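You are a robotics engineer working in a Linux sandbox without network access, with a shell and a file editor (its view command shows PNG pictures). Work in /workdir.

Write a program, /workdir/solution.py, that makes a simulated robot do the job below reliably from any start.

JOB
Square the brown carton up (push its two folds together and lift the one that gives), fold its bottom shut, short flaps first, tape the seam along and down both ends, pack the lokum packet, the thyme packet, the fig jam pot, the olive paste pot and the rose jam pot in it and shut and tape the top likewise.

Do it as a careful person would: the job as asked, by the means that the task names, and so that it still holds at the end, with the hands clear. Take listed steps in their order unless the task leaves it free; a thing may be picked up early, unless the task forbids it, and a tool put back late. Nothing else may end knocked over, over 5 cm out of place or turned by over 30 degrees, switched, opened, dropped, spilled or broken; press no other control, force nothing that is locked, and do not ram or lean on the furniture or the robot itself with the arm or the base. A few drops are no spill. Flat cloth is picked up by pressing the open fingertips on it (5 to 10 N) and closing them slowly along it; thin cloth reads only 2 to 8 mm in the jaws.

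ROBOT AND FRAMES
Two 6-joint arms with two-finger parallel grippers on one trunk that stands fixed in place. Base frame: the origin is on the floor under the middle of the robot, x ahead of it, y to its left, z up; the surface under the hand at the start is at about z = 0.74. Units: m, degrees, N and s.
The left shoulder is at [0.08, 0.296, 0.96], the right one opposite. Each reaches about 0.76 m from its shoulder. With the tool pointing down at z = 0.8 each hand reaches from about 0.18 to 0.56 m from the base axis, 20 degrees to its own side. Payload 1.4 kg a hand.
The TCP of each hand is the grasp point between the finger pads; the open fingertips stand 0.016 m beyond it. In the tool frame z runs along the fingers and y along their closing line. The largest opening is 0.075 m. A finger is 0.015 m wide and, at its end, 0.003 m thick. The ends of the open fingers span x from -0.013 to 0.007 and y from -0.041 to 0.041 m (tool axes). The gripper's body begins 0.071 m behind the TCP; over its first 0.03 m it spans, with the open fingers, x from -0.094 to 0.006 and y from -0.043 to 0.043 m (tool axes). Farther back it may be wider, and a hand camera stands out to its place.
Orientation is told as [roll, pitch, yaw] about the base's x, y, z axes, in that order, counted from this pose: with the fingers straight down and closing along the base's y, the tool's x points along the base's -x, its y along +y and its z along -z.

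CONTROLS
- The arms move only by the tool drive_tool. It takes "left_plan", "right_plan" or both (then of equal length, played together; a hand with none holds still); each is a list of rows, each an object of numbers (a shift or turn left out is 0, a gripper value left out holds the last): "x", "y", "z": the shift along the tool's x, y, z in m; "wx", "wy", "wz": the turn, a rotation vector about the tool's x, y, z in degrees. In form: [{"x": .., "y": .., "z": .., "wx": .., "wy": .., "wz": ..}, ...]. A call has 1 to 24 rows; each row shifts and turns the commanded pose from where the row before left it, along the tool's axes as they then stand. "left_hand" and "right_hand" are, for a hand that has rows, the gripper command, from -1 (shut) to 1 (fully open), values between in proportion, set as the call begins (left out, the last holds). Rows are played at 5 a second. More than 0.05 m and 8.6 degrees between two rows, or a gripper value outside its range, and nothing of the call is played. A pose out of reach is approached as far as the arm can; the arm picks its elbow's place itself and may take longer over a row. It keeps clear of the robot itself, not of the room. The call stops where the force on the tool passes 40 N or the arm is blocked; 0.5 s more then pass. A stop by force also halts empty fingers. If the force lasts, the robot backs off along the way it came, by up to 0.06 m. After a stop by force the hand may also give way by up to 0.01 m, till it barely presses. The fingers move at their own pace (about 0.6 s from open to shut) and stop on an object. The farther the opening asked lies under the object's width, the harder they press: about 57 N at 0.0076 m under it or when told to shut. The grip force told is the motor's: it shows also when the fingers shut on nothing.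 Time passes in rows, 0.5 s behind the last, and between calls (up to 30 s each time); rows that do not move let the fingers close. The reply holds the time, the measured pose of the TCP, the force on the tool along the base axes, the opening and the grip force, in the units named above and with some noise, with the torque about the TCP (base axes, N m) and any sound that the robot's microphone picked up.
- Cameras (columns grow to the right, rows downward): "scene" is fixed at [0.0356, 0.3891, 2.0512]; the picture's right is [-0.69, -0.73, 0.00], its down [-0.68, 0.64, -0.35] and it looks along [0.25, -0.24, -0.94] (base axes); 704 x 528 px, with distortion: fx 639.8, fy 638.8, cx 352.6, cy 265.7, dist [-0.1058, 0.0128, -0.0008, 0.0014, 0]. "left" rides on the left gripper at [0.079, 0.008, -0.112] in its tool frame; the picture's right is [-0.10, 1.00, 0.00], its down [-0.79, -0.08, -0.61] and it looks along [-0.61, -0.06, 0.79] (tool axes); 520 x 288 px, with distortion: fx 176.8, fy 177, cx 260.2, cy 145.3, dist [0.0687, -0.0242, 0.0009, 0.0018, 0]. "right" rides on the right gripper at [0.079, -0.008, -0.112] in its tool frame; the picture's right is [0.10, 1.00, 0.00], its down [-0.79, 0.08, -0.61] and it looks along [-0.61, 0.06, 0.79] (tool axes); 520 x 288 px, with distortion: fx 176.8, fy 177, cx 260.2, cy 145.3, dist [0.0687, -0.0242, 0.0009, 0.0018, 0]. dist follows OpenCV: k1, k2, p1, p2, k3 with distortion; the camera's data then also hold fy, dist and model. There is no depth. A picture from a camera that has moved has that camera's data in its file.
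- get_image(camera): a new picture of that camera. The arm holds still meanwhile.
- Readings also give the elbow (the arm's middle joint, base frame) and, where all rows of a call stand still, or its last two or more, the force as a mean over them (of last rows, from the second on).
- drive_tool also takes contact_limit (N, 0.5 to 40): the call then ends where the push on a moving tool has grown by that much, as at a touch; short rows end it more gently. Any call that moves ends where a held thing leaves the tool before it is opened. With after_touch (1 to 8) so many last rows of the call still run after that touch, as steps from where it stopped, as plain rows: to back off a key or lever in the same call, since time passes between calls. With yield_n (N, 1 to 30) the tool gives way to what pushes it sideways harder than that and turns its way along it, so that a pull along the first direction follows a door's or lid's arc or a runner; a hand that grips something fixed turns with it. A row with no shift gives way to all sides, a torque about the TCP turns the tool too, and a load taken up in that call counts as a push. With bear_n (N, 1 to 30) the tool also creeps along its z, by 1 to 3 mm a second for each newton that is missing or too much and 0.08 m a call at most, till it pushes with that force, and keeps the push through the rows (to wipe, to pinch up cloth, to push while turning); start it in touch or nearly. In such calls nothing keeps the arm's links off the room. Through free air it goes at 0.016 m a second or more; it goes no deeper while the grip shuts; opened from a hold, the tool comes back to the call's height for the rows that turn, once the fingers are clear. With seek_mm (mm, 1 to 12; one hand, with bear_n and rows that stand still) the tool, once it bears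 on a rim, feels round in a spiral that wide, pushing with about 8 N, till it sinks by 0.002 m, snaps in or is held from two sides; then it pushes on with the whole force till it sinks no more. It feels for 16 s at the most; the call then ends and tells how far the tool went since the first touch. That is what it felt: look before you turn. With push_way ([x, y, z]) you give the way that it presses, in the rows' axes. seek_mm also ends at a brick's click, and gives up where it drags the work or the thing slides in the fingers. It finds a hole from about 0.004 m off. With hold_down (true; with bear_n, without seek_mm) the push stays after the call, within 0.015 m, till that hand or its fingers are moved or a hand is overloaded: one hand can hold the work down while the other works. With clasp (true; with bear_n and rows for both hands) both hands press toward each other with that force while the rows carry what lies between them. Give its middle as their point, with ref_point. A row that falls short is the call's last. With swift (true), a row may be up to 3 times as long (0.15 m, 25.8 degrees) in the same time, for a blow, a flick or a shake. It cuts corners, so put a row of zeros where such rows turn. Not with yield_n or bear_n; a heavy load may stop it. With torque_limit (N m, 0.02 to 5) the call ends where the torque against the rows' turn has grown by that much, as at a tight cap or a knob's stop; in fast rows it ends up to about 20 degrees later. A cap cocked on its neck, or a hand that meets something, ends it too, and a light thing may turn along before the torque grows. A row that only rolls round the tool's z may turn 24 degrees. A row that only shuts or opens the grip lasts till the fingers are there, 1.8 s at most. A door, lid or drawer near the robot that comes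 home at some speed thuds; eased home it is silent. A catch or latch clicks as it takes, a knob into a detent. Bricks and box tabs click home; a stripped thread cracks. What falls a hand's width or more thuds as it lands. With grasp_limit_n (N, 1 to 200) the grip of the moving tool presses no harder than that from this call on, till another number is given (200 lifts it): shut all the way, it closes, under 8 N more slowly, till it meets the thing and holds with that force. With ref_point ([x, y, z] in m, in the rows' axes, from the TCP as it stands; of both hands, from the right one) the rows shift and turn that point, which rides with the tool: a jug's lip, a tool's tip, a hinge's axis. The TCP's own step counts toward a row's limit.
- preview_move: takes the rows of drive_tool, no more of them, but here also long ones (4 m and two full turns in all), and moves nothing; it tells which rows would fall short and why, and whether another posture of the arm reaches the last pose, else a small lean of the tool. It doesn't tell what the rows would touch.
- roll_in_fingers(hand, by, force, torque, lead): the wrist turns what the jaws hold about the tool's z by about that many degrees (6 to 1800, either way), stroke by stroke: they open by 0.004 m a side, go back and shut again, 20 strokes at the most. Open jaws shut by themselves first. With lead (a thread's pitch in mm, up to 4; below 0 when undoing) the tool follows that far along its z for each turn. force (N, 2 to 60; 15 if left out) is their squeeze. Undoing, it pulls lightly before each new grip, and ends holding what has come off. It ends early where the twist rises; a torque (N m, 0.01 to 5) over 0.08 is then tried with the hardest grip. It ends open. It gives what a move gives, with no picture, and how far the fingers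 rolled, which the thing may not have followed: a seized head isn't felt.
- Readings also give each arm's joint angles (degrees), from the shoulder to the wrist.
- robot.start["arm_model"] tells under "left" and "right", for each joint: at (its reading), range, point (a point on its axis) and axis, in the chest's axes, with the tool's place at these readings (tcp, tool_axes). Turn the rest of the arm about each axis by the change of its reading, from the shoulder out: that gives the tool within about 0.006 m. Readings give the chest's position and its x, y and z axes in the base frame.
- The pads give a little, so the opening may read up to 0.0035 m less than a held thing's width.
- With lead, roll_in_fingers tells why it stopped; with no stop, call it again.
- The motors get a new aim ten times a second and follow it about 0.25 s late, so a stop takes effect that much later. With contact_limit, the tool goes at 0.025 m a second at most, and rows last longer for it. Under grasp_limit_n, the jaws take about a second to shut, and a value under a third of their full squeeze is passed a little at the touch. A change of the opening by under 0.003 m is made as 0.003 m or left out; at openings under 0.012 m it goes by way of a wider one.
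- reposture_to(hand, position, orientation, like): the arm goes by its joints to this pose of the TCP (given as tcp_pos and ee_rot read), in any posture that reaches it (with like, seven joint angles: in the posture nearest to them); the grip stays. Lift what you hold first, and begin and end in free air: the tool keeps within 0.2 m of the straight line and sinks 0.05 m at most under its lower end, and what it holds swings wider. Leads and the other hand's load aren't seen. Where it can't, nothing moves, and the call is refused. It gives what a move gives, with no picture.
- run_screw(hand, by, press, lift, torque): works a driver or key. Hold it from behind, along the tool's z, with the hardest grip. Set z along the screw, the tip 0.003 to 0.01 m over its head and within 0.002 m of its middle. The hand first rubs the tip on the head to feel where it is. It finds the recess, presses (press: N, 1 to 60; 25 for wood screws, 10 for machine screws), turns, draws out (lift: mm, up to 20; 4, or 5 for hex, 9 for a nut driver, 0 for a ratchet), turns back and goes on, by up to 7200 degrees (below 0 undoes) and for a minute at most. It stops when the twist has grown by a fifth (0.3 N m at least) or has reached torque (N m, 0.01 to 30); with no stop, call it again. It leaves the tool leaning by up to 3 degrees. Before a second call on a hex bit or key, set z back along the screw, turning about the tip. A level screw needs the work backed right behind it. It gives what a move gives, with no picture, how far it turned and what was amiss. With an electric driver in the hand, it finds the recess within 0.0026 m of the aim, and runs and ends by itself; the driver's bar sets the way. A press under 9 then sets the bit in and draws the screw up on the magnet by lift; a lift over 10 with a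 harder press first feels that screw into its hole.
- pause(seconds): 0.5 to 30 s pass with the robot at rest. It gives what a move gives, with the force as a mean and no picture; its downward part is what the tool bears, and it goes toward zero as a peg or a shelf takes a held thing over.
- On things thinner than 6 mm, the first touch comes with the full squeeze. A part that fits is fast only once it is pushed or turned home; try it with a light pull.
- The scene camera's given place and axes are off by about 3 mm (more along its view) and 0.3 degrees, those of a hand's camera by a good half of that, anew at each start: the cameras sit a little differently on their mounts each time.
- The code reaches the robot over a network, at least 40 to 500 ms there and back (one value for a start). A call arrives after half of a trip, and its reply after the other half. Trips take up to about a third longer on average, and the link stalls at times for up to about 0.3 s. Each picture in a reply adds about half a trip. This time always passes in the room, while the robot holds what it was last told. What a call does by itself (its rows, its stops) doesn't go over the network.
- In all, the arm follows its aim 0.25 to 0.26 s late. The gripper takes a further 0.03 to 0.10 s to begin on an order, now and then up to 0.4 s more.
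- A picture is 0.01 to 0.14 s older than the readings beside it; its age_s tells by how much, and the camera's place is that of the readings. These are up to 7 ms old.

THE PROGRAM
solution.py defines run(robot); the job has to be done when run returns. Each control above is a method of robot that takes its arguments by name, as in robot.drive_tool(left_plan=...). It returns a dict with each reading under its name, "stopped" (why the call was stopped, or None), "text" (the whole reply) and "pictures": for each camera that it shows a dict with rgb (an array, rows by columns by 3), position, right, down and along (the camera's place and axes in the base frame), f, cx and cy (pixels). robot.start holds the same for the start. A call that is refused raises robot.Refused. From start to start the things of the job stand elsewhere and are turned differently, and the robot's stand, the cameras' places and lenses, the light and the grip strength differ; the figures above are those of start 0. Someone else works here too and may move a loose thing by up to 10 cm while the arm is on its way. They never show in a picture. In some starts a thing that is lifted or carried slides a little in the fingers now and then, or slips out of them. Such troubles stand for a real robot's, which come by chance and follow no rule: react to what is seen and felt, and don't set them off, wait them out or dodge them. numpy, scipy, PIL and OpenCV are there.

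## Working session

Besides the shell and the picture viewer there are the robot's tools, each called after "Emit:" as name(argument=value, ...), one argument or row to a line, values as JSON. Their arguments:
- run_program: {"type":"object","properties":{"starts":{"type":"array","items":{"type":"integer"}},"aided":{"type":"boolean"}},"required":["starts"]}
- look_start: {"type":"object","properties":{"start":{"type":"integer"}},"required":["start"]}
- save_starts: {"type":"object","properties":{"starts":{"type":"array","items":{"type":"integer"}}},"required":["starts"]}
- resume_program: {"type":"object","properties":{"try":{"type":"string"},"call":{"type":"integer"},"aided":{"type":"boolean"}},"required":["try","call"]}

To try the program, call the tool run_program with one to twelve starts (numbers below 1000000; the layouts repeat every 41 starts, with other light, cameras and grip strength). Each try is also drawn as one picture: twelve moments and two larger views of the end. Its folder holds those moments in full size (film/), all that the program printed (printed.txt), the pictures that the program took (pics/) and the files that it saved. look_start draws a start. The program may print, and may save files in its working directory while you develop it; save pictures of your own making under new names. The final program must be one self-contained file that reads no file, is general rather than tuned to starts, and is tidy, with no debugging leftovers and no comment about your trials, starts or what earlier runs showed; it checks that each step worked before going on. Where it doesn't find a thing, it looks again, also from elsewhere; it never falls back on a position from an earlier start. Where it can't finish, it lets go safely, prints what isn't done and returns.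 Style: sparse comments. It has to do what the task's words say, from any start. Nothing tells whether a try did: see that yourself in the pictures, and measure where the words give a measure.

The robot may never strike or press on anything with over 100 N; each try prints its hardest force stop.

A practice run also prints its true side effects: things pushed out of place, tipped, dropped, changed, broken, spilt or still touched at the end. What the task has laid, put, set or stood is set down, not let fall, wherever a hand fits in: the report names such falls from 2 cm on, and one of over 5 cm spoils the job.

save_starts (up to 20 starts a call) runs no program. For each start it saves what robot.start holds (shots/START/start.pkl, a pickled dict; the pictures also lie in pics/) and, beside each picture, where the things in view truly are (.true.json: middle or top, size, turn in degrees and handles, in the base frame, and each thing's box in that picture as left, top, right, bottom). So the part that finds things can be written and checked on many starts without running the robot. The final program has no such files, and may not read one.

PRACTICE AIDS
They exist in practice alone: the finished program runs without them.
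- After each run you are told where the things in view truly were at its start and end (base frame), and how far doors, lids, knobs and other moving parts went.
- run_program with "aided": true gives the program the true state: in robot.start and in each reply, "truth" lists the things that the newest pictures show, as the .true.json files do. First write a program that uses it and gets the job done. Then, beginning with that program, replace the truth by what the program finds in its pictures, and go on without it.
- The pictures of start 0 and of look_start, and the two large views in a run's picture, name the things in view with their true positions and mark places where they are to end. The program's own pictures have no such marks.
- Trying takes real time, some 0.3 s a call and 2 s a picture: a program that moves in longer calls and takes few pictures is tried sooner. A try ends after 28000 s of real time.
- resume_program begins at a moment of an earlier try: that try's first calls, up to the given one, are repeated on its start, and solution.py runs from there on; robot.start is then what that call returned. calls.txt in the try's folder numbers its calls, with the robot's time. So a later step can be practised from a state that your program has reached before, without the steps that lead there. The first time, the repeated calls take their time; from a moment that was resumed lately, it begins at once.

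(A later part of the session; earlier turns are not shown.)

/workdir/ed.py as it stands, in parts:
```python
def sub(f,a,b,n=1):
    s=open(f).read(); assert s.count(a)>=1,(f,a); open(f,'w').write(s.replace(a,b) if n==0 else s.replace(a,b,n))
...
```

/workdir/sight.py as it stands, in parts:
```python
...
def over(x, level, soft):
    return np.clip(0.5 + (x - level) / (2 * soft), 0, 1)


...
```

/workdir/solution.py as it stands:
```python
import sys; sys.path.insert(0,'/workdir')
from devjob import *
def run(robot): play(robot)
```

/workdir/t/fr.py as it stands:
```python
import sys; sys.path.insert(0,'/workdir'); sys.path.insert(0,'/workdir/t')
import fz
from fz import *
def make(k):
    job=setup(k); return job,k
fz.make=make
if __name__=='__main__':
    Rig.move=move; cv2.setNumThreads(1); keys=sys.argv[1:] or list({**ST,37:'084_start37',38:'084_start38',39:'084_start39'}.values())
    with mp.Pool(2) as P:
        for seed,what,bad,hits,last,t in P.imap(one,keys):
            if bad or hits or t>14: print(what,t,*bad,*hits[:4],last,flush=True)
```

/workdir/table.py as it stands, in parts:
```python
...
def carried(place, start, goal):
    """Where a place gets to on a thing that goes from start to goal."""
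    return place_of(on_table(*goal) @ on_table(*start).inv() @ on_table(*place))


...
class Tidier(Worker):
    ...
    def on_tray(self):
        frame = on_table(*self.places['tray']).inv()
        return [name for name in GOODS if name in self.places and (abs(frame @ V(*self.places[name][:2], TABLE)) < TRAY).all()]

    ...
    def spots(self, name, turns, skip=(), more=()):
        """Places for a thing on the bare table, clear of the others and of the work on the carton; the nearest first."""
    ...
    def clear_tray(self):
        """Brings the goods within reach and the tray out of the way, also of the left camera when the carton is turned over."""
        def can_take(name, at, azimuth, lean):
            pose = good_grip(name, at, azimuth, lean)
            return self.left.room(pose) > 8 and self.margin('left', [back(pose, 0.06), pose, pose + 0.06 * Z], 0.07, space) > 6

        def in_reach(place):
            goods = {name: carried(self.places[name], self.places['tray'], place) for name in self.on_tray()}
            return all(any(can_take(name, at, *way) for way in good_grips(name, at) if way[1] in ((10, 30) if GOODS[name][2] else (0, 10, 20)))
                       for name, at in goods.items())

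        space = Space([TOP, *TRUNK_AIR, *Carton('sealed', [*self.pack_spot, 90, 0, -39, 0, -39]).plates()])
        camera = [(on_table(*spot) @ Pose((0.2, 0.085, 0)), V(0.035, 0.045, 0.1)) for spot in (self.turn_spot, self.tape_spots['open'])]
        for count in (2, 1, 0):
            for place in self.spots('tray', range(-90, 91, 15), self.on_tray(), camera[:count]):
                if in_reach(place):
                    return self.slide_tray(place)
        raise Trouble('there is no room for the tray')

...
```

```bash
cd /workdir && cat work.py; cat build.py
```

```text
from room import *

# ---------------------------------------------------------------- moving about and looking round

NOTHING = np.zeros((0, 4))
BENCH = np.array(list(product((0.3, 0.41, 0.52), (-0.22, -0.08, 0.06), (TABLE, TABLE + 0.15))))


def pose_of(aim):
    return aim.pose if isinstance(aim, Aim) else aim


def across(v, way):
    return v - way * (way @ v) / (way @ way + 1e-9)


def lookouts(hand, mount):
    """Postures to look from, with their cameras' places and axes."""
    rng, found = np.random.default_rng(1), []
    while len(found) < 2500:
        R = leaning(rng.uniform(-180, 180), rng.uniform(0, 75)) @ rz(rng.uniform(-180, 180))
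        pose = Pose(rng.uniform((0.2, -0.2, 0.8), (0.62, 0.65, 1.1)) * V(1, SIDE[hand], 1), R)
        q, room = solve(hand, pose)
        if room > 12 and q[2] > 45 and np.linalg.norm((pose @ mount).p - V(0.06, 0.3 * SIDE[hand], 0.96)) > 0.14:
            found.append((q, (pose @ mount).p, (pose @ mount).R))
    return [np.array(column) for column in zip(*found)]


def in_sight(places, frames, points):
    """The share of the points that each hand camera shows past its own fingers."""
    x, y, z = np.einsum('cpi,cij->jcp', points - places[:, None], frames)
    return ((z > 0.08) & (abs(x) < 1.25 * z) & (y > -0.72 * z) & (y < np.where(abs(x) < 0.55 * z, -0.1, 0.65) * z)).mean(1)


class Worker:
    def __init__(self, robot):
        self.robot, self.rig = robot, Rig(robot)
        self.arms, self.left, self.right = self.rig.arms, self.rig.left, self.rig.right
        self.eyes = Eyes(self.rig)
        self.lookouts = {hand: lookouts(hand, self.eyes.mounts[hand]) for hand in SIDE}
        self.held = {hand: NOTHING for hand in SIDE}
        self.things = {'table': [TOP], 'unknown': [(Pose((0.6, 0, TABLE)), V(0.46, 0.9, 0.07)), (Pose((0.83, -0.15, TABLE)), V(0.3, 0.5, 0.3))]}
        self.places, self.homes, self.taken, self.lost, self.lies = {}, {}, {}, {}, {}
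        self.bias, self.led = dict.fromkeys(SIDE, 0), {}
        self.tried, self.failed = Pose(), []
        self.carton, self.or_else, self.ground = None, [], np.ones(GRID.shape[:2])

    def move(self, hand, *aims, **options):
        self.bias[hand] = 0
        self.led.pop(hand, None)
        return self.rig.move(**{hand: list(aims)}, **options)

    def space(self, hand=None, skip=(), more=(), passing=()):
        """What the hand has to keep clear of, the other arm on its way included; without a hand, the room alone."""
        boxes = [*TRUNK, *more] + [box for name, boxes in self.things.items() if name not in skip for box in boxes]
        boxes += [(on_table(*place), BULK[name]) for name, place in self.places.items() if name not in skip]
        if self.carton and 'carton' not in skip:
            boxes += self.carton.plates()
        others = [np.vstack([self.balls(other, pose_of(aim)) for aim in [self.arms[other].aim, *passing]])
                  for other in SIDE if hand not in (other, None)]
        return Space(boxes, *others)

    def balls(self, hand, pose, width=None):
        arm = self.arms[hand]
        return arm_balls(arm, arm.solve(pose), np.vstack([hand_balls(arm.width if width is None else width), self.held[hand]]))

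    def margin(self, hand, aims, width, space):
        """The least of the degrees to the joints' limits and the millimetres to the room, fingertips aside."""
        arm, poses = self.arms[hand], [pose_of(aim) for aim in aims]
        room = min(arm.room(pose) for pose in poses)
        if room < 0:
            return room - 100
        return min(room, min(1000 * np.delete(space.clearance(self.balls(hand, pose, width)), FINGERTIPS).min() + 4 for pose in poses))

    def choose(self, hand, options, aims, width=0, space=None, cost=lambda option: 0, ample=14):
        """The option whose aims the arm reaches best, or None. One that has just failed counts for less."""
        space, best = space or self.space(skip=['carton']), (-np.inf, None)
        for option in sorted(options, key=cost):
            if ample - cost(option) <= best[0]:
                break
            way = aims(option)
            margin = self.margin(hand, way, width, space)
            worth = min(margin, ample) - cost(option) - 7 * sum((V(*pose_of(way[0]).gap(pose)) < (0.012, 8)).all() for pose in self.failed)
            if margin >= 0 and worth > best[0]:
                best = worth, option
        return best[1]

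    def travel(self, hand, goal, width=None, skip=(), margin=0.02):
        arm = self.arms[hand]
        balls = np.vstack([hand_balls(max(arm.width, width or 0)), self.held[hand]])
        grip = {} if width is None else {hand: width}
        for _ in range(3):
            if arm.astray:
                self.rig.anchor(hand)
            way = find_way(arm, arm.solve(arm.aim.pose), arm.solve(pose_of(goal)), self.space(hand, skip), balls, margin)
            if self.move(hand, *map(arm.forward, way), joints=True, speed=0.12 if hand in self.taken else 0.22, spin=40, grip=grip):
                return
        raise Trouble(f'the {hand} arm is stopped on its way')

    def approach(self, hand, options, aims, width, look, **how):
        """Goes to the first aim of the best option and looks; anew if the thing has been moved meanwhile."""
        for _ in range(4):
            option = self.choose(hand, options, aims, width, **how)
            if option is None:
                raise Trouble(f'the {hand} hand cannot get there')
            self.tried = start = pose_of(aims(option)[0])
            self.travel(hand, start, width)
            look()
            if (V(*start.gap(pose_of(aims(option)[0]))) < (0.02, 15)).all():
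                return option
        raise Trouble('the thing does not stay in its place')

    def reach(self, hand, pose, within=0.0015, speed=0.06):
        """Gets the fingertips to a pose in free air exactly."""
        self.move(hand, pose, speed=speed, wait=1)
        for _ in range(3):
            if np.linalg.norm(self.arms[hand].tip - pose @ TIP) > within:
                self.rig.settle(hand)

    def follow(self, speed=0.04, drag=0, **ways):
        """Takes the hands through their aims against a drag, and takes out the error across each aim's force."""
        for aims in zip(*ways.values()):
            aims, sent = dict(zip(ways, aims)), {}
            for hand, aim in aims.items():
                step = across(aim.pose @ aim.at - self.led.get(hand, self.arms[hand].aim.pose) @ aim.at, aim.force)
                sent[hand] = Aim(aim.pose + self.bias[hand], aim.force + drag * step / max(np.linalg.norm(step), 0.005), aim.at)
            self.rig.move(**sent, speed=speed, spin=25)
            for hand, aim in aims.items():
                miss = across(aim.pose @ aim.at - self.arms[hand].pose @ aim.at, aim.force)
                self.led[hand], self.bias[hand] = aim.pose, np.clip(self.bias[hand] + 0.6 * miss, -0.015, 0.015)

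    def sweep(self, pushes, angles, force, most, braces={}):
        """Takes each hand through its aims push(angle, force), adding the force that it lacks to keep up. A brace holds the carton in place."""
        def capped(f):
            return f * min(1, most / (np.linalg.norm(f) + 1e-9))

        extra = dict.fromkeys(SIDE, 0)
        for angle in angles:
            aims = {hand: push(angle, force(angle)) for hand, push in pushes.items()}
            for _ in range(3):
                added = {hand: capped(aim.force + extra[hand]) - aim.force for hand, aim in aims.items()}
                counter = -sum(aim.force for aim in aims.values()) * V(0.5, 0.5, 0)
                added.update({hand: capped(counter + extra[hand]) for hand in braces})
                every = {**aims, **braces}
                self.rig.move(**{hand: Aim(aim.pose, aim.force + added[hand]) for hand, aim in every.items()}, speed=0.07)
                extra = {hand: added[hand] + 0.8 * self.arms[hand].lack() for hand in aims}
                extra.update({hand: added[hand] - counter + 0.8 * self.arms[hand].lack(V(1, 1, 0)) * V(1, 1, 0) for hand in braces})
                self.note('sweep', angle, every)
                lag = sum(np.linalg.norm((aim.pose @ TIP - self.arms[hand].tip) * V(1, 1, hand in aims)) for hand, aim in every.items())
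                if lag < 0.007 * len(every):
                    break
            if lag > 0.012 + 0.006 * len(every):
                return False
        return True

    @lru_cache(1)
    def slide_way(self, start, goal, half, skip):
        """Places to slide a thing through, clear of the others."""
        space = self.space(skip=('table', 'carton', *skip))
        outline = box_balls(Pose((0, 0, 0.01)), V(*half[:2], 0.001), 0.012)
        start, goal = V(*start), V(*goal[:2], start[2] + wrap(goal[2] - start[2]))
        ways = []
        for dx, dy, share in product((0, -0.03, 0.03, -0.06, 0.06), (0, -0.03, 0.03, -0.06, 0.06), (0.5, 0.15, 0.85)):
            middle = start + (goal - start) * V(0.5, 0.5, share) + V(dx, dy, 0)
            way = np.vstack([np.linspace(start, middle, 4), np.linspace(middle, goal, 4)[1:]])
            gaps = [space.clearance(placed(on_table(*place), outline)).min() for place in way]
            ways.append((np.minimum(gaps, 0.01).sum() - 0.05 * np.hypot(dx, dy) - 0.002 * abs(share - 0.5), way))
        return max(ways, key=lambda entry: entry[0])[1]

    def watch(self, hand, points, distance=0.33, unlike=(), facing=Z, screen=None):
        """Takes the hand to where its camera shows the points and the arm doesn't hide them from above."""
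        arm, space = self.arms[hand], self.space(hand)
        joints, places, frames = self.lookouts[hand]
        ways = points.mean(0) - places
        far = np.linalg.norm(ways, axis=1)
        score = (in_sight(places, frames, points) - 3 * abs(far - distance) + 1.5 * np.minimum(-ways @ facing / far, 0.6)
                 - 0.002 * np.abs(joints - arm.joints).max(1) + 1.5 * np.minimum(SIDE[hand] * -ways[:, 1], 0.1))
        for place in unlike:
            score += 3 * np.minimum(np.linalg.norm(places - place, axis=1), 0.2)
        best = (-np.inf, None)
        for k in np.argsort(-score):
            if score[k] < best[0]:
                break
            balls = arm_balls(arm, joints[k], hand_balls(0))
            if space.clearance(balls).min() > 0.05:
                best = max(best, (score[k] - self.hidden(balls, points) - (2 * screen.hide(places[k], points).mean() if screen else 0), k))
        if best[1] is None:
            raise Trouble(f'the {hand} hand has no place to look from')
        self.travel(hand, arm.forward(joints[best[1]]), 0)

    def camera_place(self, hand):
        return self.eyes.place(hand, self.arms[hand].joints).p

    def views(self, *cameras):
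        return [self.eyes.view(camera) for camera in cameras or ('scene', 'left', 'right')]

    def hidden(self, balls, points):
        """The share of the points that the balls hide from the scene camera."""
        rays = (points - self.eyes.scene.p) / np.linalg.norm(points - self.eyes.scene.p, axis=1, keepdims=True)
        return (np.linalg.norm(np.cross((balls[:, :3] - self.eyes.scene.p)[:, None], rays), axis=2) < balls[:, 3:] + 0.015).any(0).mean()

    def park(self, hand):
        """Takes the hand aside, where the arm hides the work least."""
        swings = SIDE[hand] * V(55, 75, 95, 115)
        poses = [Pose(self.arms[hand].foot + rz(swing) @ V(0.3, 0, 0.04), leaning(swing, 15)) for swing in swings]
        costs = [self.hidden(self.balls(hand, pose, 0), BENCH) for pose in poses] + 0.003 * abs(swings)
        self.travel(hand, poses[np.argmin(costs)], None if hand in self.taken else 0, margin=0.03)

    def tour(self, hand, marks, count=12):
        """Views of the marks from postures as unlike as can be."""
        arm, space = self.arms[hand], self.space(hand)
        joints, places, frames = self.lookouts[hand]
        share = [in_sight(places, frames, points) for points in marks]
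        good = np.argsort(np.maximum(np.linalg.norm(places - marks[0].mean(0), axis=1), 0.55) - np.minimum(share[0], 0.5), kind='stable')[:400]
        good = [k for k in good if space.clearance(arm_balls(arm, joints[k], hand_balls(0))).min() > 0.05]
        chosen, apart = [], np.full(len(good), 200.0)
        for _ in range(count):
            chosen.append(good[np.argmax(apart * (1 + share[0][good] + share[1][good]))])
            apart = np.minimum(apart, np.linalg.norm((joints[good] - joints[chosen[-1]]) * V(1, 1, 1, 1, 1, 0.6), axis=1))
        views = []
        while chosen:
            chosen.sort(key=lambda k: -np.abs(joints[k] - arm.joints).max())
            self.travel(hand, arm.forward(joints[chosen.pop()]), 0, margin=0.035)
            views += self.views(hand)
        self.park(hand)
        return views

    def survey(self):
        """Finds the arms' errors. Gives the views that this took."""
        for hand in SIDE:
            self.park(hand)
        views = self.views()
        self.eyes.learn_wood(views)
        leaflet = find_leaflet(views[:1], find_front(views[:1]))
        if leaflet is not None:
            self.things['unknown'][1:] = leaflet_boxes(leaflet)
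        board = on_table(*(V(0.66, -0.15, 0) if leaflet is None else leaflet))
        marks = [board @ np.array([[x, y, 1.8 * x] for x in (0.02, 0.11) for y in (-0.15, 0, 0.15)]),
                 board @ np.array([[x, y, 0] for x in (-0.3, -0.12) for y in (-0.15, 0.15)])]
        for hand in SIDE:
            views += self.tour(hand, marks)
        self.eyes.learn_wood(views)
        matches = match_features(views)
        self.eyes.calibrate(views, matches, (0.1, 0.07, 0.05, 0.03, 0.02, 0.015, 0.01, 0.007))
        self.eyes.calibrate(views, matches, (0.012, 0.009, 0.006, 0.005, 0.004, 0.004), find_flat(views))
        for arm in self.arms.values():
            arm.rebase()
        return views

    def seek(self, what, hand, finder, middle, views=None):
        """What the finder makes of the views; where that is nothing, of wider ones from other places."""
        views = views or self.views('scene', hand)
        for radius in (0.1, 0.14, 0.18, None):
            found = finder(views)
            if found is not None:
                return found
            if radius is None:
                raise Trouble(f'the {what} is not to be seen')
            self.watch(hand, ring(V(*middle[:2], TABLE), radius, 0.03), 0.25 + radius, [self.camera_place(hand)])
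            views = self.views('scene', hand)

    def table_near(self, point, radius):
        return near(point, radius) & (ndi.maximum_filter(self.ground, 7) > 0.3)

    def locate(self, name, hand, views=None, middle=None, radius=0.14):
        """Finds a thing near its last place or near the middle given. A good is most likely right there, or on the tray."""
        last = self.places[name] if middle is None else middle
        allowed = self.table_near(last, radius)
        if name in GOODS and 'tray' in self.places:
            allowed = np.maximum(allowed, 1.35 * (near(last, 0.035) if middle is None else covered(self.places['tray'], TRAY - 0.012)))
            for other in GOODS.keys() & self.places.keys() - {name}:
                allowed[near(self.places[other], 0.028)] *= 0.6
        place = self.seek(name, hand, lambda views: find_thing(views, name, allowed), last, views)
        if name in self.places and name != 'tape gun':
            place[2] += 180 * round((self.places[name][2] - place[2]) / 180)
        self.places[name] = place

    def look_for(self, name):
        """Finds a good that may have fallen, however it lies: first from afar, then close by from two sides."""
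        def look(middle, radius, before):
            self.watch('left', ring(V(*middle[:2], TABLE), radius, 0.025), 0.19 + radius, before, screen=screen)
            before.append(self.camera_place('left'))
            return self.views('left')

        others = {other: place for other, place in self.places.items() if other not in (name, 'tray')}
        screen = Boxes(self.carton.plates() + self.things['leaflet'] + [(on_table(*place), BULK[other]) for other, place in others.items()])
        allowed = np.all([~near(place, 0.03) for place in others.values()], 0)
        views, before = look(self.places[name], 0.6 * self.lost[name], []), []
        for radius in self.lost[name] + V(0, 0, 0.05, 0.1, 0.2):
            views += look(self.places[name], 0.6 * radius, before)
            x = spot_fallen(views + self.views('scene'), name, allowed & self.table_near(self.places[name], radius), screen)
            sides = []
            close = [*look(x, 0.04, sides), *look(x, 0.04, sides)]
            lie, place, _, (colour, edges) = find_lie(close, name, x)
            self.note('lie', name, x, lie, place, (colour, edges))
            if colour > 0.06 and edges > 0.5:
                self.places[name], self.lies[name] = place, lie
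                return
            views += close
            allowed &= ~near(x, 0.03)
        raise Trouble(f'the {name} is not to be seen')

    def look_over(self, loose=()):
        """Finds the carton anew, from a good place to look."""
        self.watch('left', np.array([pose.p for pose, _ in self.carton.plates()]), 0.36)
        self.carton = self.seek('carton', 'left', lambda views: find_carton(views, [self.carton, *self.or_else], loose), self.carton.place)
        self.or_else = []

    def see(self, *cameras, loose=()):
        """Finds the carton anew, from where the hands are."""
        found = find_carton(self.views(*cameras), [self.carton, *self.or_else], loose)
        if found is None:
            raise Trouble('the carton is not as expected')
        self.carton, self.or_else = found, []
"""python build.py [out]: joins the modules into one file"""
import re,sys
out=[]
for m in 'core carton plan sight eyes room work table steps'.split():
    s=open(f'/workdir/{m}.py').read()
    s=re.sub(r'^from \w+ import \*\n+','',s)
    s=re.sub(r'\n    def note\(self, \*words\):\n        pass\n','',s)
    s=re.sub(r'^ *(self\.note\(|hs = |hs\.append).*\n','',s,flags=re.M)
    out.append(s.strip('\n'))
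head='"""Squares a flat carton up, tapes its bottom, packs five goods in it and tapes its top."""\n'
s=head+'\n\n\n'.join(out)+'\n'
assert 'note' not in s
open(sys.argv[1] if len(sys.argv)>1 else '/workdir/solution.py','w').write(s); compile(s,'s','exec'); print(len(s.split('\n')),'lines')
```

```bash
cd /workdir && grep -n "^GOODS" -A8 sight.py room.py eyes.py plan.py | head -30; cat t/fz.py; cat ed.py; cat devjob.py | head -120
```

```text
room.py:7:GOODS = {
room.py-8-    'lokum packet': ('purple', V(0.04, 0.023, 0.015), False),
room.py-9-    'thyme packet': ('yellow', V(0.035, 0.022, 0.017), False),
room.py-10-    'fig jam pot': ('amber', V(0.023, 0.023, 0.0215), True),
room.py-11-    'olive paste pot': ('green', V(0.023, 0.023, 0.0215), True),
room.py-12-    'rose jam pot': ('white', V(0.023, 0.023, 0.0215), True),
room.py-13-}
room.py-14-# The colour of a pot's body, by that of its lid.
room.py-15-FILLINGS = {'amber': 'fig', 'green': 'olive', 'white': 'pink'}
import sys; sys.path.insert(0,'/workdir')
from dry import *
import multiprocessing as mp, io, contextlib
ST=pickle.load(open('/workdir/t/states.pkl','rb'))
REL=lay.REL
def make(seed):
    rng=np.random.default_rng(seed); U=rng.uniform
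    job=setup(ST[rng.choice(list(ST))])
    while True:
        f=U(.13,.33); ly=U(-.32,-.03); lf=V(f+U(.37,.46),ly,np.clip(rng.normal(0,7),-19,19))
        c=V(f+U(.16,.27),ly+U(-.12,.05),U(-35,30)); g=V(f+U(.23,.31),ly-U(.29,.41),U(-15,30)); t=V(f+U(.22,.38),ly+U(.28,.48),U(0,360))
        if not (.43<g[0]<.63 and g[1]>-.69 and t[0]<.72 and t[1]>.08): continue
        bx=[(on_table(*c),V(.12,.17,.01)),(on_table(*g),BULK['tape gun']),(on_table(*t),BULK['tray']),leaflet_boxes(lf)[1]]
        out=lambda b:box_balls(b[0]+.005*Z,V(*b[1][:2],.001),.012)
        if all(Space([bx[i]]).clearance(out(bx[j])).min()>-.005 for i in range(4) for j in range(i)): break
    job.front=f; job.things={'table':[TOP],'leaflet':leaflet_boxes(lf)}; job.rear=lf[0]+(lf[1]+.08)*np.tan(np.radians(lf[2]))
    job.carton=flat_carton(c); job.places={'tape gun':g,'tray':t,**{k:place_of(on_table(*t)@Pose((*r,0))) for k,r in REL.items()}}; job.homes={}
    job.ground=np.float32((GRID[...,0]>f)&(GRID[...,0]<f+.7)&(GRID[...,1]<ly+U(.55,.63))&(GRID[...,1]>ly-.62))*2-1
    for place, half in [(c, V(0.12, 0.17)), *((place, BULK[name]) for name, place in job.places.items())]: job.ground[covered(place, half + 0.012)] = 1
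    job.plan_spots(); return job,f'f{mm(f)} rear{mm(job.rear)} lf{xyw(lf)} c{xyw(c)} g{xyw(g)} t{xyw(t)}'
def one(seed):
    os.makedirs(f'/tmp/dry{os.getpid()}',exist_ok=True); os.chdir(f'/tmp/dry{os.getpid()}'); open('log.txt','w'); t=time.process_time(); out=io.StringIO(); bad=[]
    with contextlib.redirect_stdout(out):
        job,what=make(seed)
        try:
            for h in SIDE: job.park(h)
            for k in range(1,12):
                if k==7:
                    for n in SLOTS: job.pack_good(n)
                elif k==11:
                    try: job.put_back()
                    except Trouble: job.failed=[job.tried]; job.robot.r.seen['TIGHTretry','put_back']=(-9,); job.put_back()
                else: getattr(job,STEPS[k])()
        except Exception as e: bad=[STEPS[k],repr(e),'/'.join(f.name for f in traceback.extract_tb(e.__traceback__)[1:])]
    hits=[f'{k[0]}{v[0]}@{k[1].split("/")[-1]}' for k,v in job.robot.r.seen.items() if k[0][:4] in('LEAF','TRUN','TIGH') and v[0]<-3 and not (k[0] in ('TRUNKr','LEAFr') and 'run_tape' in k[1])]
    return seed,what,bad,hits,out.getvalue().strip().split('\n')[-1][:170] if bad else '',round(time.process_time()-t)
if __name__=='__main__':
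    Rig.move=move; cv2.setNumThreads(1); seeds=eval(sys.argv[1]); n=0
    with mp.Pool(2) as P:
        for seed,what,bad,hits,last,t in P.imap(one,seeds):
            n+=bool(bad)
            if bad or hits or t>25: print(t,end='s ');print(seed,what,*bad,*hits[:4],last,flush=True)
    print('failed',n,'of',len(seeds),'cpu',t)
def sub(f,a,b,n=1):
    s=open(f).read(); assert s.count(a)>=1,(f,a); open(f,'w').write(s.replace(a,b) if n==0 else s.replace(a,b,n))
def between(f,a,b,new):
    s=open(f).read(); i=s.index(a); j=s.index(b,i+1) if b else len(s); open(f,'w').write(s[:i]+new+s[j:])
from harness import *
import carton_old as O, inspect
def who(): return '/'.join(f.function for f in inspect.stack(0)[::-1] if f.filename.endswith(('steps.py','table.py')) and f.function[0]!='<')
def true_carton(job,pred,fresh=None):
    T={k[13:]:t for k,t in job.robot.truth.items() if k.startswith('brown carton') and (fresh is None or t['n']>=fresh)}
    c=job.old; pts={}
    for k,t in T.items():
        w=k.split()
        if not w: pts['front']=t['centre']
        elif w[-1]=='wall': pts[w[0]]=t['centre']; c.angle=180-t['now'] if w[0]=='back' else t['now']
        elif w[-1]=='flap': pts[w[0],w[1]]=t['centre']; c.flaps[w[0],w[1]]=t['now']
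    if len(pts)<3: return None
    P=O.Carton(Pose(),c.angle,c.flaps).plates(); A=np.array([P[k][0].p for k in pts]); B=np.array(list(pts.values()))
    R=Rotation.align_vectors(B-B.mean(0),A-A.mean(0))[0].as_matrix(); c.pose=Pose(B.mean(0)-R@A.mean(0),R); s=R[2,1]
    job.tilt=np.degrees(np.arccos(min(1,abs(s if abs(s)>.7 else R[2,2])))); job.high=c.pose.p[2]
    if abs(s)<.7 and abs(R[2,0])>.7:
        job.tilt=np.degrees(np.arccos(abs(R[2,0]))); return Carton('tipped',[*c.pose.p[:2],pred.place[2]+wrap(heading(R[:,1])-90-pred.place[2],180),c.angle,90,90,90,90])
    if abs(s)<.7: return Carton('lying',[*c.pose.p[:2],pred.place[2]+wrap(heading(R[:,1])-pred.place[2]),c.angle,0,0,0,0])
    end='top' if s>0 else 'bottom'
    new=Carton('sealed' if s>0 else 'open',[*c.pose.p[:2],pred.place[2]+wrap(heading(R[:,0])+90-pred.place[2],180),180-c.angle if s>0 else c.angle,0,0,0,0])
    P=c.plates(); return new.but(**{w:c.flaps[min(O.WALLS,key=lambda o:np.linalg.norm((P[o][0].p-new.hinge(w).p)[:2])),end] for w in WALLS})
def cs(c): return '-' if c is None else f"{c.stance[0]}{xyw(c.place)} {c.angle:.0f}"+('' if c.stance=='lying' else ' '+','.join(f'{a:.0f}' for a in c.flaps.values()))
def true_place(job,name):
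    t=job.robot.truth.get({'tray':'cream gift tray','tape gun':'red tape gun'}.get(name,name))
    return t and 'centre' in t and (V(*t['centre'][:2],t['yaw']),t['n'])
_choose=Worker.choose
def choose(s,hand,options,aims,width=0,space=None,**k):
    r=_choose(s,hand,options,aims,width,space,**k)
    if r is None and inspect.stack(0)[1].function=='approach':
        space=space or s.space(skip=['carton']); o=max(options,key=lambda o:s.margin(hand,aims(o),width,space)); out=[]
        for a in aims(o):
            c=space.clearance(s.balls(hand,pose_of(a),width)); c[FINGERTIPS]=9; out.append((round(s.arms[hand].room(pose_of(a))),mm(c.min()),int(c.argmin())))
        w=min(aims(o),key=lambda a:s.arms[hand].room(pose_of(a))); msg=f'choose {o} {out} {s.arms[hand].solve(pose_of(w)).round()}'; log(msg)
        if isinstance(s,Dry): print('  ',msg)
    return r
def cmd_gap(s):
    B={h:arm_balls(Arm(h),solve(h,a.sent)[0],hand_balls(a.width)) for h,a in s.arms.items()}
    L,R=B['left'],B['right']; d=np.linalg.norm(L[:,None,:3]-R[:,:3],axis=2)-L[:,None,3]-R[:,3]
    return (mm(d.min()),*map(int,np.unravel_index(d.argmin(),d.shape)))
Worker.choose=choose
SEED=0
class Dev(Job):
    crutch=False
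    def __init__(s,robot):
        super().__init__(robot); s.old=O.Carton(Pose())
    def see(s,*cameras,loose=()):
        pred=s.carton; n0=s.robot.n+1; views=s.views(*cameras); true=true_carton(s,pred,n0)
        found=find_carton(views,[pred,*s.or_else],loose); SEES.append(dict(ns=[v.n for v in views],pred=(pred.stance,pred.state),true=true and (true.stance,true.state),loose=loose,who=who(),or_else=[(c.stance,c.state) for c in s.or_else]))
        if found is None:
            log('see BAD none',who().split('/')[-1],cs(true),'pred',cs(pred))
            if not (s.crutch and true): raise Trouble('the carton is not as expected')
        s.carton,s.or_else=found or true,[]
        if true is None: return log('see',who().split('/')[-1],cs(s.carton),'no truth')
        d=s.carton.state-true.state; bad=np.hypot(*d[:2])>.012 or (abs(d[2:])*(np.minimum(s.carton.state,true.state)[2:]<V(999,999,999,78,999,78))>V(4,7,11,14,11,14)).any() or true.stance!=s.carton.stance
        log('see',who().split('/')[-1],cs(true),'err',mm(d[:2]),d[2:4].round(),'BAD '+cs(s.carton) if bad else '',f'tilt {s.tilt:.0f}' if s.tilt>3 else '')
        if bad and s.crutch:
            s.carton=true
    def look_over(s,*a):
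        super().look_over(*a); log('over',cs(s.carton),'true',cs(true_carton(s,s.carton,s.robot.n-1)))
    spy=()
    def move(s,hand,*aims,**k):
        r=super().move(hand,*aims,**k); f=inspect.stack(0)[1]
        if f.function in s.spy: s.views('scene'); log('spy',f.lineno,hand,cs(true_carton(s,s.carton,s.robot.n)),'tip',mm(s.carton.frame.inv()@s.arms[hand].tip))
        return r
    drops=()
    def take_good(s,name,*a):
        super().take_good(name,*a)
        if isinstance(s.drops,int) and s.drops: s.drops=tuple(np.random.default_rng(int(1e6*s.rear)).choice(['thy','lok','fig','ros','oli'],s.drops,False,[.14,.14,.24,.24,.24]))
        if name[:3] not in s.drops or name in s.__dict__.setdefault('dropped',[]): return
        s.dropped.append(name); rng=np.random.default_rng(int(1e4*s.front+1e6*s.rear)+len(s.dropped)+SEED); p0=s.left.aim.pose; space=s.space('left')
        for k in range(3000):
            p=p0.p+(V(*s.pack_spot[:2],0)-p0.p)*V(1,1,0)*rng.uniform(.0,.6)+V(*rng.normal(0,.02,2),rng.uniform(0,.08))
            a=rng.uniform(0,360); goal=Pose(p,turn(rng.uniform(45,100)*V(cosd(a),sind(a),0))@p0.R)
            if s.margin('left',[goal],.075,space)>12 and p[0]>s.front+.09: break
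        s.travel('left',goal); log('DROP',name,mm(p)); s.left.carries=0; s.rig.jaws('left',.075); s.robot.pause(seconds=2); s.left.carries=1
        raise Slipped('dropped on purpose')
    def recover(s):
        super().recover(); log('recovered')
    def approach(s,hand,options,*a,**k):
        r=super().approach(hand,options,*a,**k)
        if len(options)>1: log('opt',who().split('/')[-1],np.round(r,2).tolist())
        return r
    def locate(s,name,hand,*a,**k):
        super().locate(name,hand,*a,**k); t=true_place(s,name)
        if t:
            d=s.places[name]-t[0]; d[2]=0 if 'pot' in name else wrap(d[2],360 if 'gun' in name else 180); bad=np.hypot(*d[:2])>.015 or abs(d[2])>8
            log('loc',name[:5],xyw(t[0]),'err',xyw(d),'BAD' if bad else '','' if t[1]>=s.robot.n-1 else 'old')
            if bad and s.crutch and t[1]>=s.robot.n-1: s.places[name]=t[0]
        else: log('loc',name[:5],xyw(s.places[name]))
    def follow(s,speed=.04,drag=0,**ways):
        if not (len(s.held['right']) and 'right' in ways): return super().follow(speed,drag,**ways)
        for a in ways['right']:
            super().follow(speed,drag,right=[a]); F=s.carton.frame.inv()
            log('roll',mm(F@a.pose@a.at)[1:],mm(F@s.right.pose@a.at),mm(F.R@s.bias['right'])[1:],(F.R@s.right.aim.force).round(1)[1:],s.rig.reply['text'].count('rip')-s.rig.reply['text'].count('grip'))
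    def note(s,*w):
        if w[0]=='sweep':
            F=s.carton.frame.inv()
            return log('swp',w[1],*[f"{h[0]}{mm(F.R@(s.arms[h].tip-a.pose@TIP))}{(F.R@s.arms[h].aim.force).round().astype(int).tolist()}".replace(' ','') for h,a in w[2].items()],'gap',cmd_gap(s))
        if w[0]=='trouble':
            s.views('scene','left','right'); finish()
            return log('RETRY',w[1],'/'.join(f'{f.name}:{f.lineno}' for f in traceback.extract_tb(w[1].__traceback__)[1:]),s.carton and cs(true_carton(s,s.carton,s.robot.n-2)),[(k,mm(t['centre']),t.get('yaw'),t.get('tilt')) for k,t in s.robot.truth.items() if k.endswith(tuple(v[0] for v in s.taken.values())) and 'centre' in t])
        if w[0] in ('chosen','carry'): return log(*w)
        if w[0] in ('lie','refit'):
            t=s.robot.truth.get(w[1],{}); c=V(*t.get('centre',(0,0,0))); tr=f"true {mm(c)} tilt {t.get('tilt')} yaw {t.get('yaw')} {'' if t.get('n',0)>=s.robot.n-2 else 'old'}"
            if w[0]=='refit': return log('refit',xyw(s.places[w[1]]-c*V(1,1,0)),tr)
            return log('lie',w[1][:5],'spot',mm((w[2]-c)[:2]),w[3],xyw(w[4]-c*V(1,1,0)),np.round(w[5],2),tr)
        if w[0]=='tips':
            F=s.carton.frame.inv(); s.views('scene'); c=true_carton(s,s.carton,s.robot.n)
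            return log('tips',w[1],*[f"{h[0]}{mm(F@a.pose@a.aim.at)}{(F.R@a.felt).round(1).tolist()}".replace(' ','') for h,a in s.arms.items()],cs(c)[:18],round(s.tilt),mm(s.high-TABLE))
        w=[round(1000*float(x),1) if isinstance(x,float) else x for x in w]
        if w[0] in('put','left'):
            s.views('left'); t=s.robot.truth.get(w[1]); w+=[mm(s.carton.frame.inv()@t['centre']),t.get('tilt'),'tip',mm(s.carton.frame.inv()@s.left.pose@HOLD)] if t and 'centre' in t else []
        elif w[0].startswith('gun'):
            s.views('scene','right'); t=s.robot.truth.get('red tape gun'); F=s.carton.frame.inv(); G=s.right.pose@TAPING_GRIP.inv()
            w+=['roller',mm(F@G@ROLLER),'off',t and mm(F.R@(t['centre']-G.p)),cs(true_carton(s,s.carton,s.robot.n-1))]
        elif w[0] in('crease','hanging'):
            s.views('scene'); w+=[cs(true_carton(s,s.carton,s.robot.n)),round(s.tilt)]
        log('note',*w)
class Dry(Job):
    def __init__(s,robot):
```

```bash
cd /workdir && cat > t/e1.py <<'EOF'
import sys; sys.path.insert(0,'/workdir')
from ed import *
sub('room.py',"""    'lokum packet': ('purple', V(0.04, 0.023, 0.015), False),
    'thyme packet': ('yellow', V(0.035, 0.022, 0.017), False),
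    'fig jam pot': ('amber', V(0.023, 0.023, 0.0215), True),
    'olive paste pot': ('green', V(0.023, 0.023, 0.0215), True),
    'rose jam pot': ('white', V(0.023, 0.023, 0.0215), True),
""","""    'thyme packet': ('yellow', V(0.035, 0.022, 0.017), False),
    'lokum packet': ('purple', V(0.04, 0.023, 0.015), False),
    'fig jam pot': ('amber', V(0.023, 0.023, 0.0215), True),
    'rose jam pot': ('white', V(0.023, 0.023, 0.0215), True),
    'olive paste pot': ('green', V(0.023, 0.023, 0.0215), True),
""")
sub('table.py','''        """Brings the goods within reach and the tray out of the way, also of the left camera when the carton is turned over."""''',
'''        """Brings the goods, or else the next one, within reach and the tray out of the way, also of the left camera when the carton is turned over."""''')
sub('table.py',"""        def in_reach(place):
            goods = {name: carried(self.places[name], self.places['tray'], place) for name in self.on_tray()}""",
"""        def in_reach(place, names):
            goods = {name: carried(self.places[name], self.places['tray'], place) for name in names}""")
sub('table.py',"""        for count in (2, 1, 0):
            for place in self.spots('tray', range(-90, 91, 15), self.on_tray(), camera[:count]):
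                if in_reach(place):""","""        for count, goods in ((2, 5), (1, 5), (1, 1), (0, 5), (0, 1)):
            for place in self.spots('tray', range(-90, 91, 15), self.on_tray(), camera[:count]):
                if in_reach(place, self.on_tray()[:goods]):""")
EOF
python t/e1.py; grep -n "GOODS" sight.py eyes.py room.py plan.py lay*.py t/lay*.py dry.py 2>/dev/null | head -20; time python t/fz.py '[229,275]'
```

```text
room.py:7:GOODS = {
room.py:19:        **{name: half * V(0.88, 0.88, 2) + 0.004 * Z if is_round else half * V(1, 1, 2) + 0.004 * Z for name, (_, half, is_round) in GOODS.items()}}
room.py:74:    colour, half, is_round = GOODS[name]
room.py:81:    return on_table(*x) @ Pose((0.003 + abs(R[2]) @ GOODS[name][1]) * Z, R)
room.py:85:    colour, half, is_round = GOODS[name]
room.py:106:    colour, half, is_round = GOODS[name]
room.py:116:    if GOODS[name][2]:
room.py:124:    colour = GOODS[name][0]
room.py:153:    return find_good(views, name, allowed) if name in GOODS else (find_tray if name == 'tray' else find_gun)(views, allowed)
t/lay.py:8:    for k in GOODS:
t/lay.py:11:            F=on_table(*t['centre'][:2],t['yaw'])@Pose((-REL[k][0],-REL[k][1],0)); return F,{k:F@Pose((*REL[k],.004+GOODS[k][1][2])) for k in GOODS}
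t/lay.py:23:            half=GOODS[k][1]; sp=Space([TOP,(F+.006*Z,V(.135,.075,.003))]+[(Q,GOODS[n][1]*(V(.85,.85,1) if GOODS[n][2] else 1)) for n,Q in left.items() if n!=k]); HB=hand_balls(2*half[1]+.014)
t/lay.py:25:            for az in (range(0,360,15) if GOODS[k][2] else [yaw+s+d for s in (0,180) for d in (-10,0,10)]):
11s 229 f313 rear697 lf(711 -318 3.3) c(550 -379 -8.9) g(606 -665 -14.5) t(628 150 340.8) clear_tray Trouble('there is no room for the tray') clear_tray 
failed 1 of 2 cpu 13
real	0m13.969s
user	0m24.896s
sys	0m0.185s
```

```bash
cd /workdir && git status 2>/dev/null | head -3; grep -n "for count, goods" table.py; time python t/fr.py 2>&1 | tail -8; cat solution.py
```

```text
243:        for count, goods in ((2, 5), (1, 5), (1, 1), (0, 5), (0, 1)):
076_start2 10 TIGHTretry-9@put_back 
import sys; sys.path.insert(0,'/workdir')
from devjob import *
def run(robot): play(robot)
real	2m42.889s
user	5m16.144s
sys	0m0.298s
```

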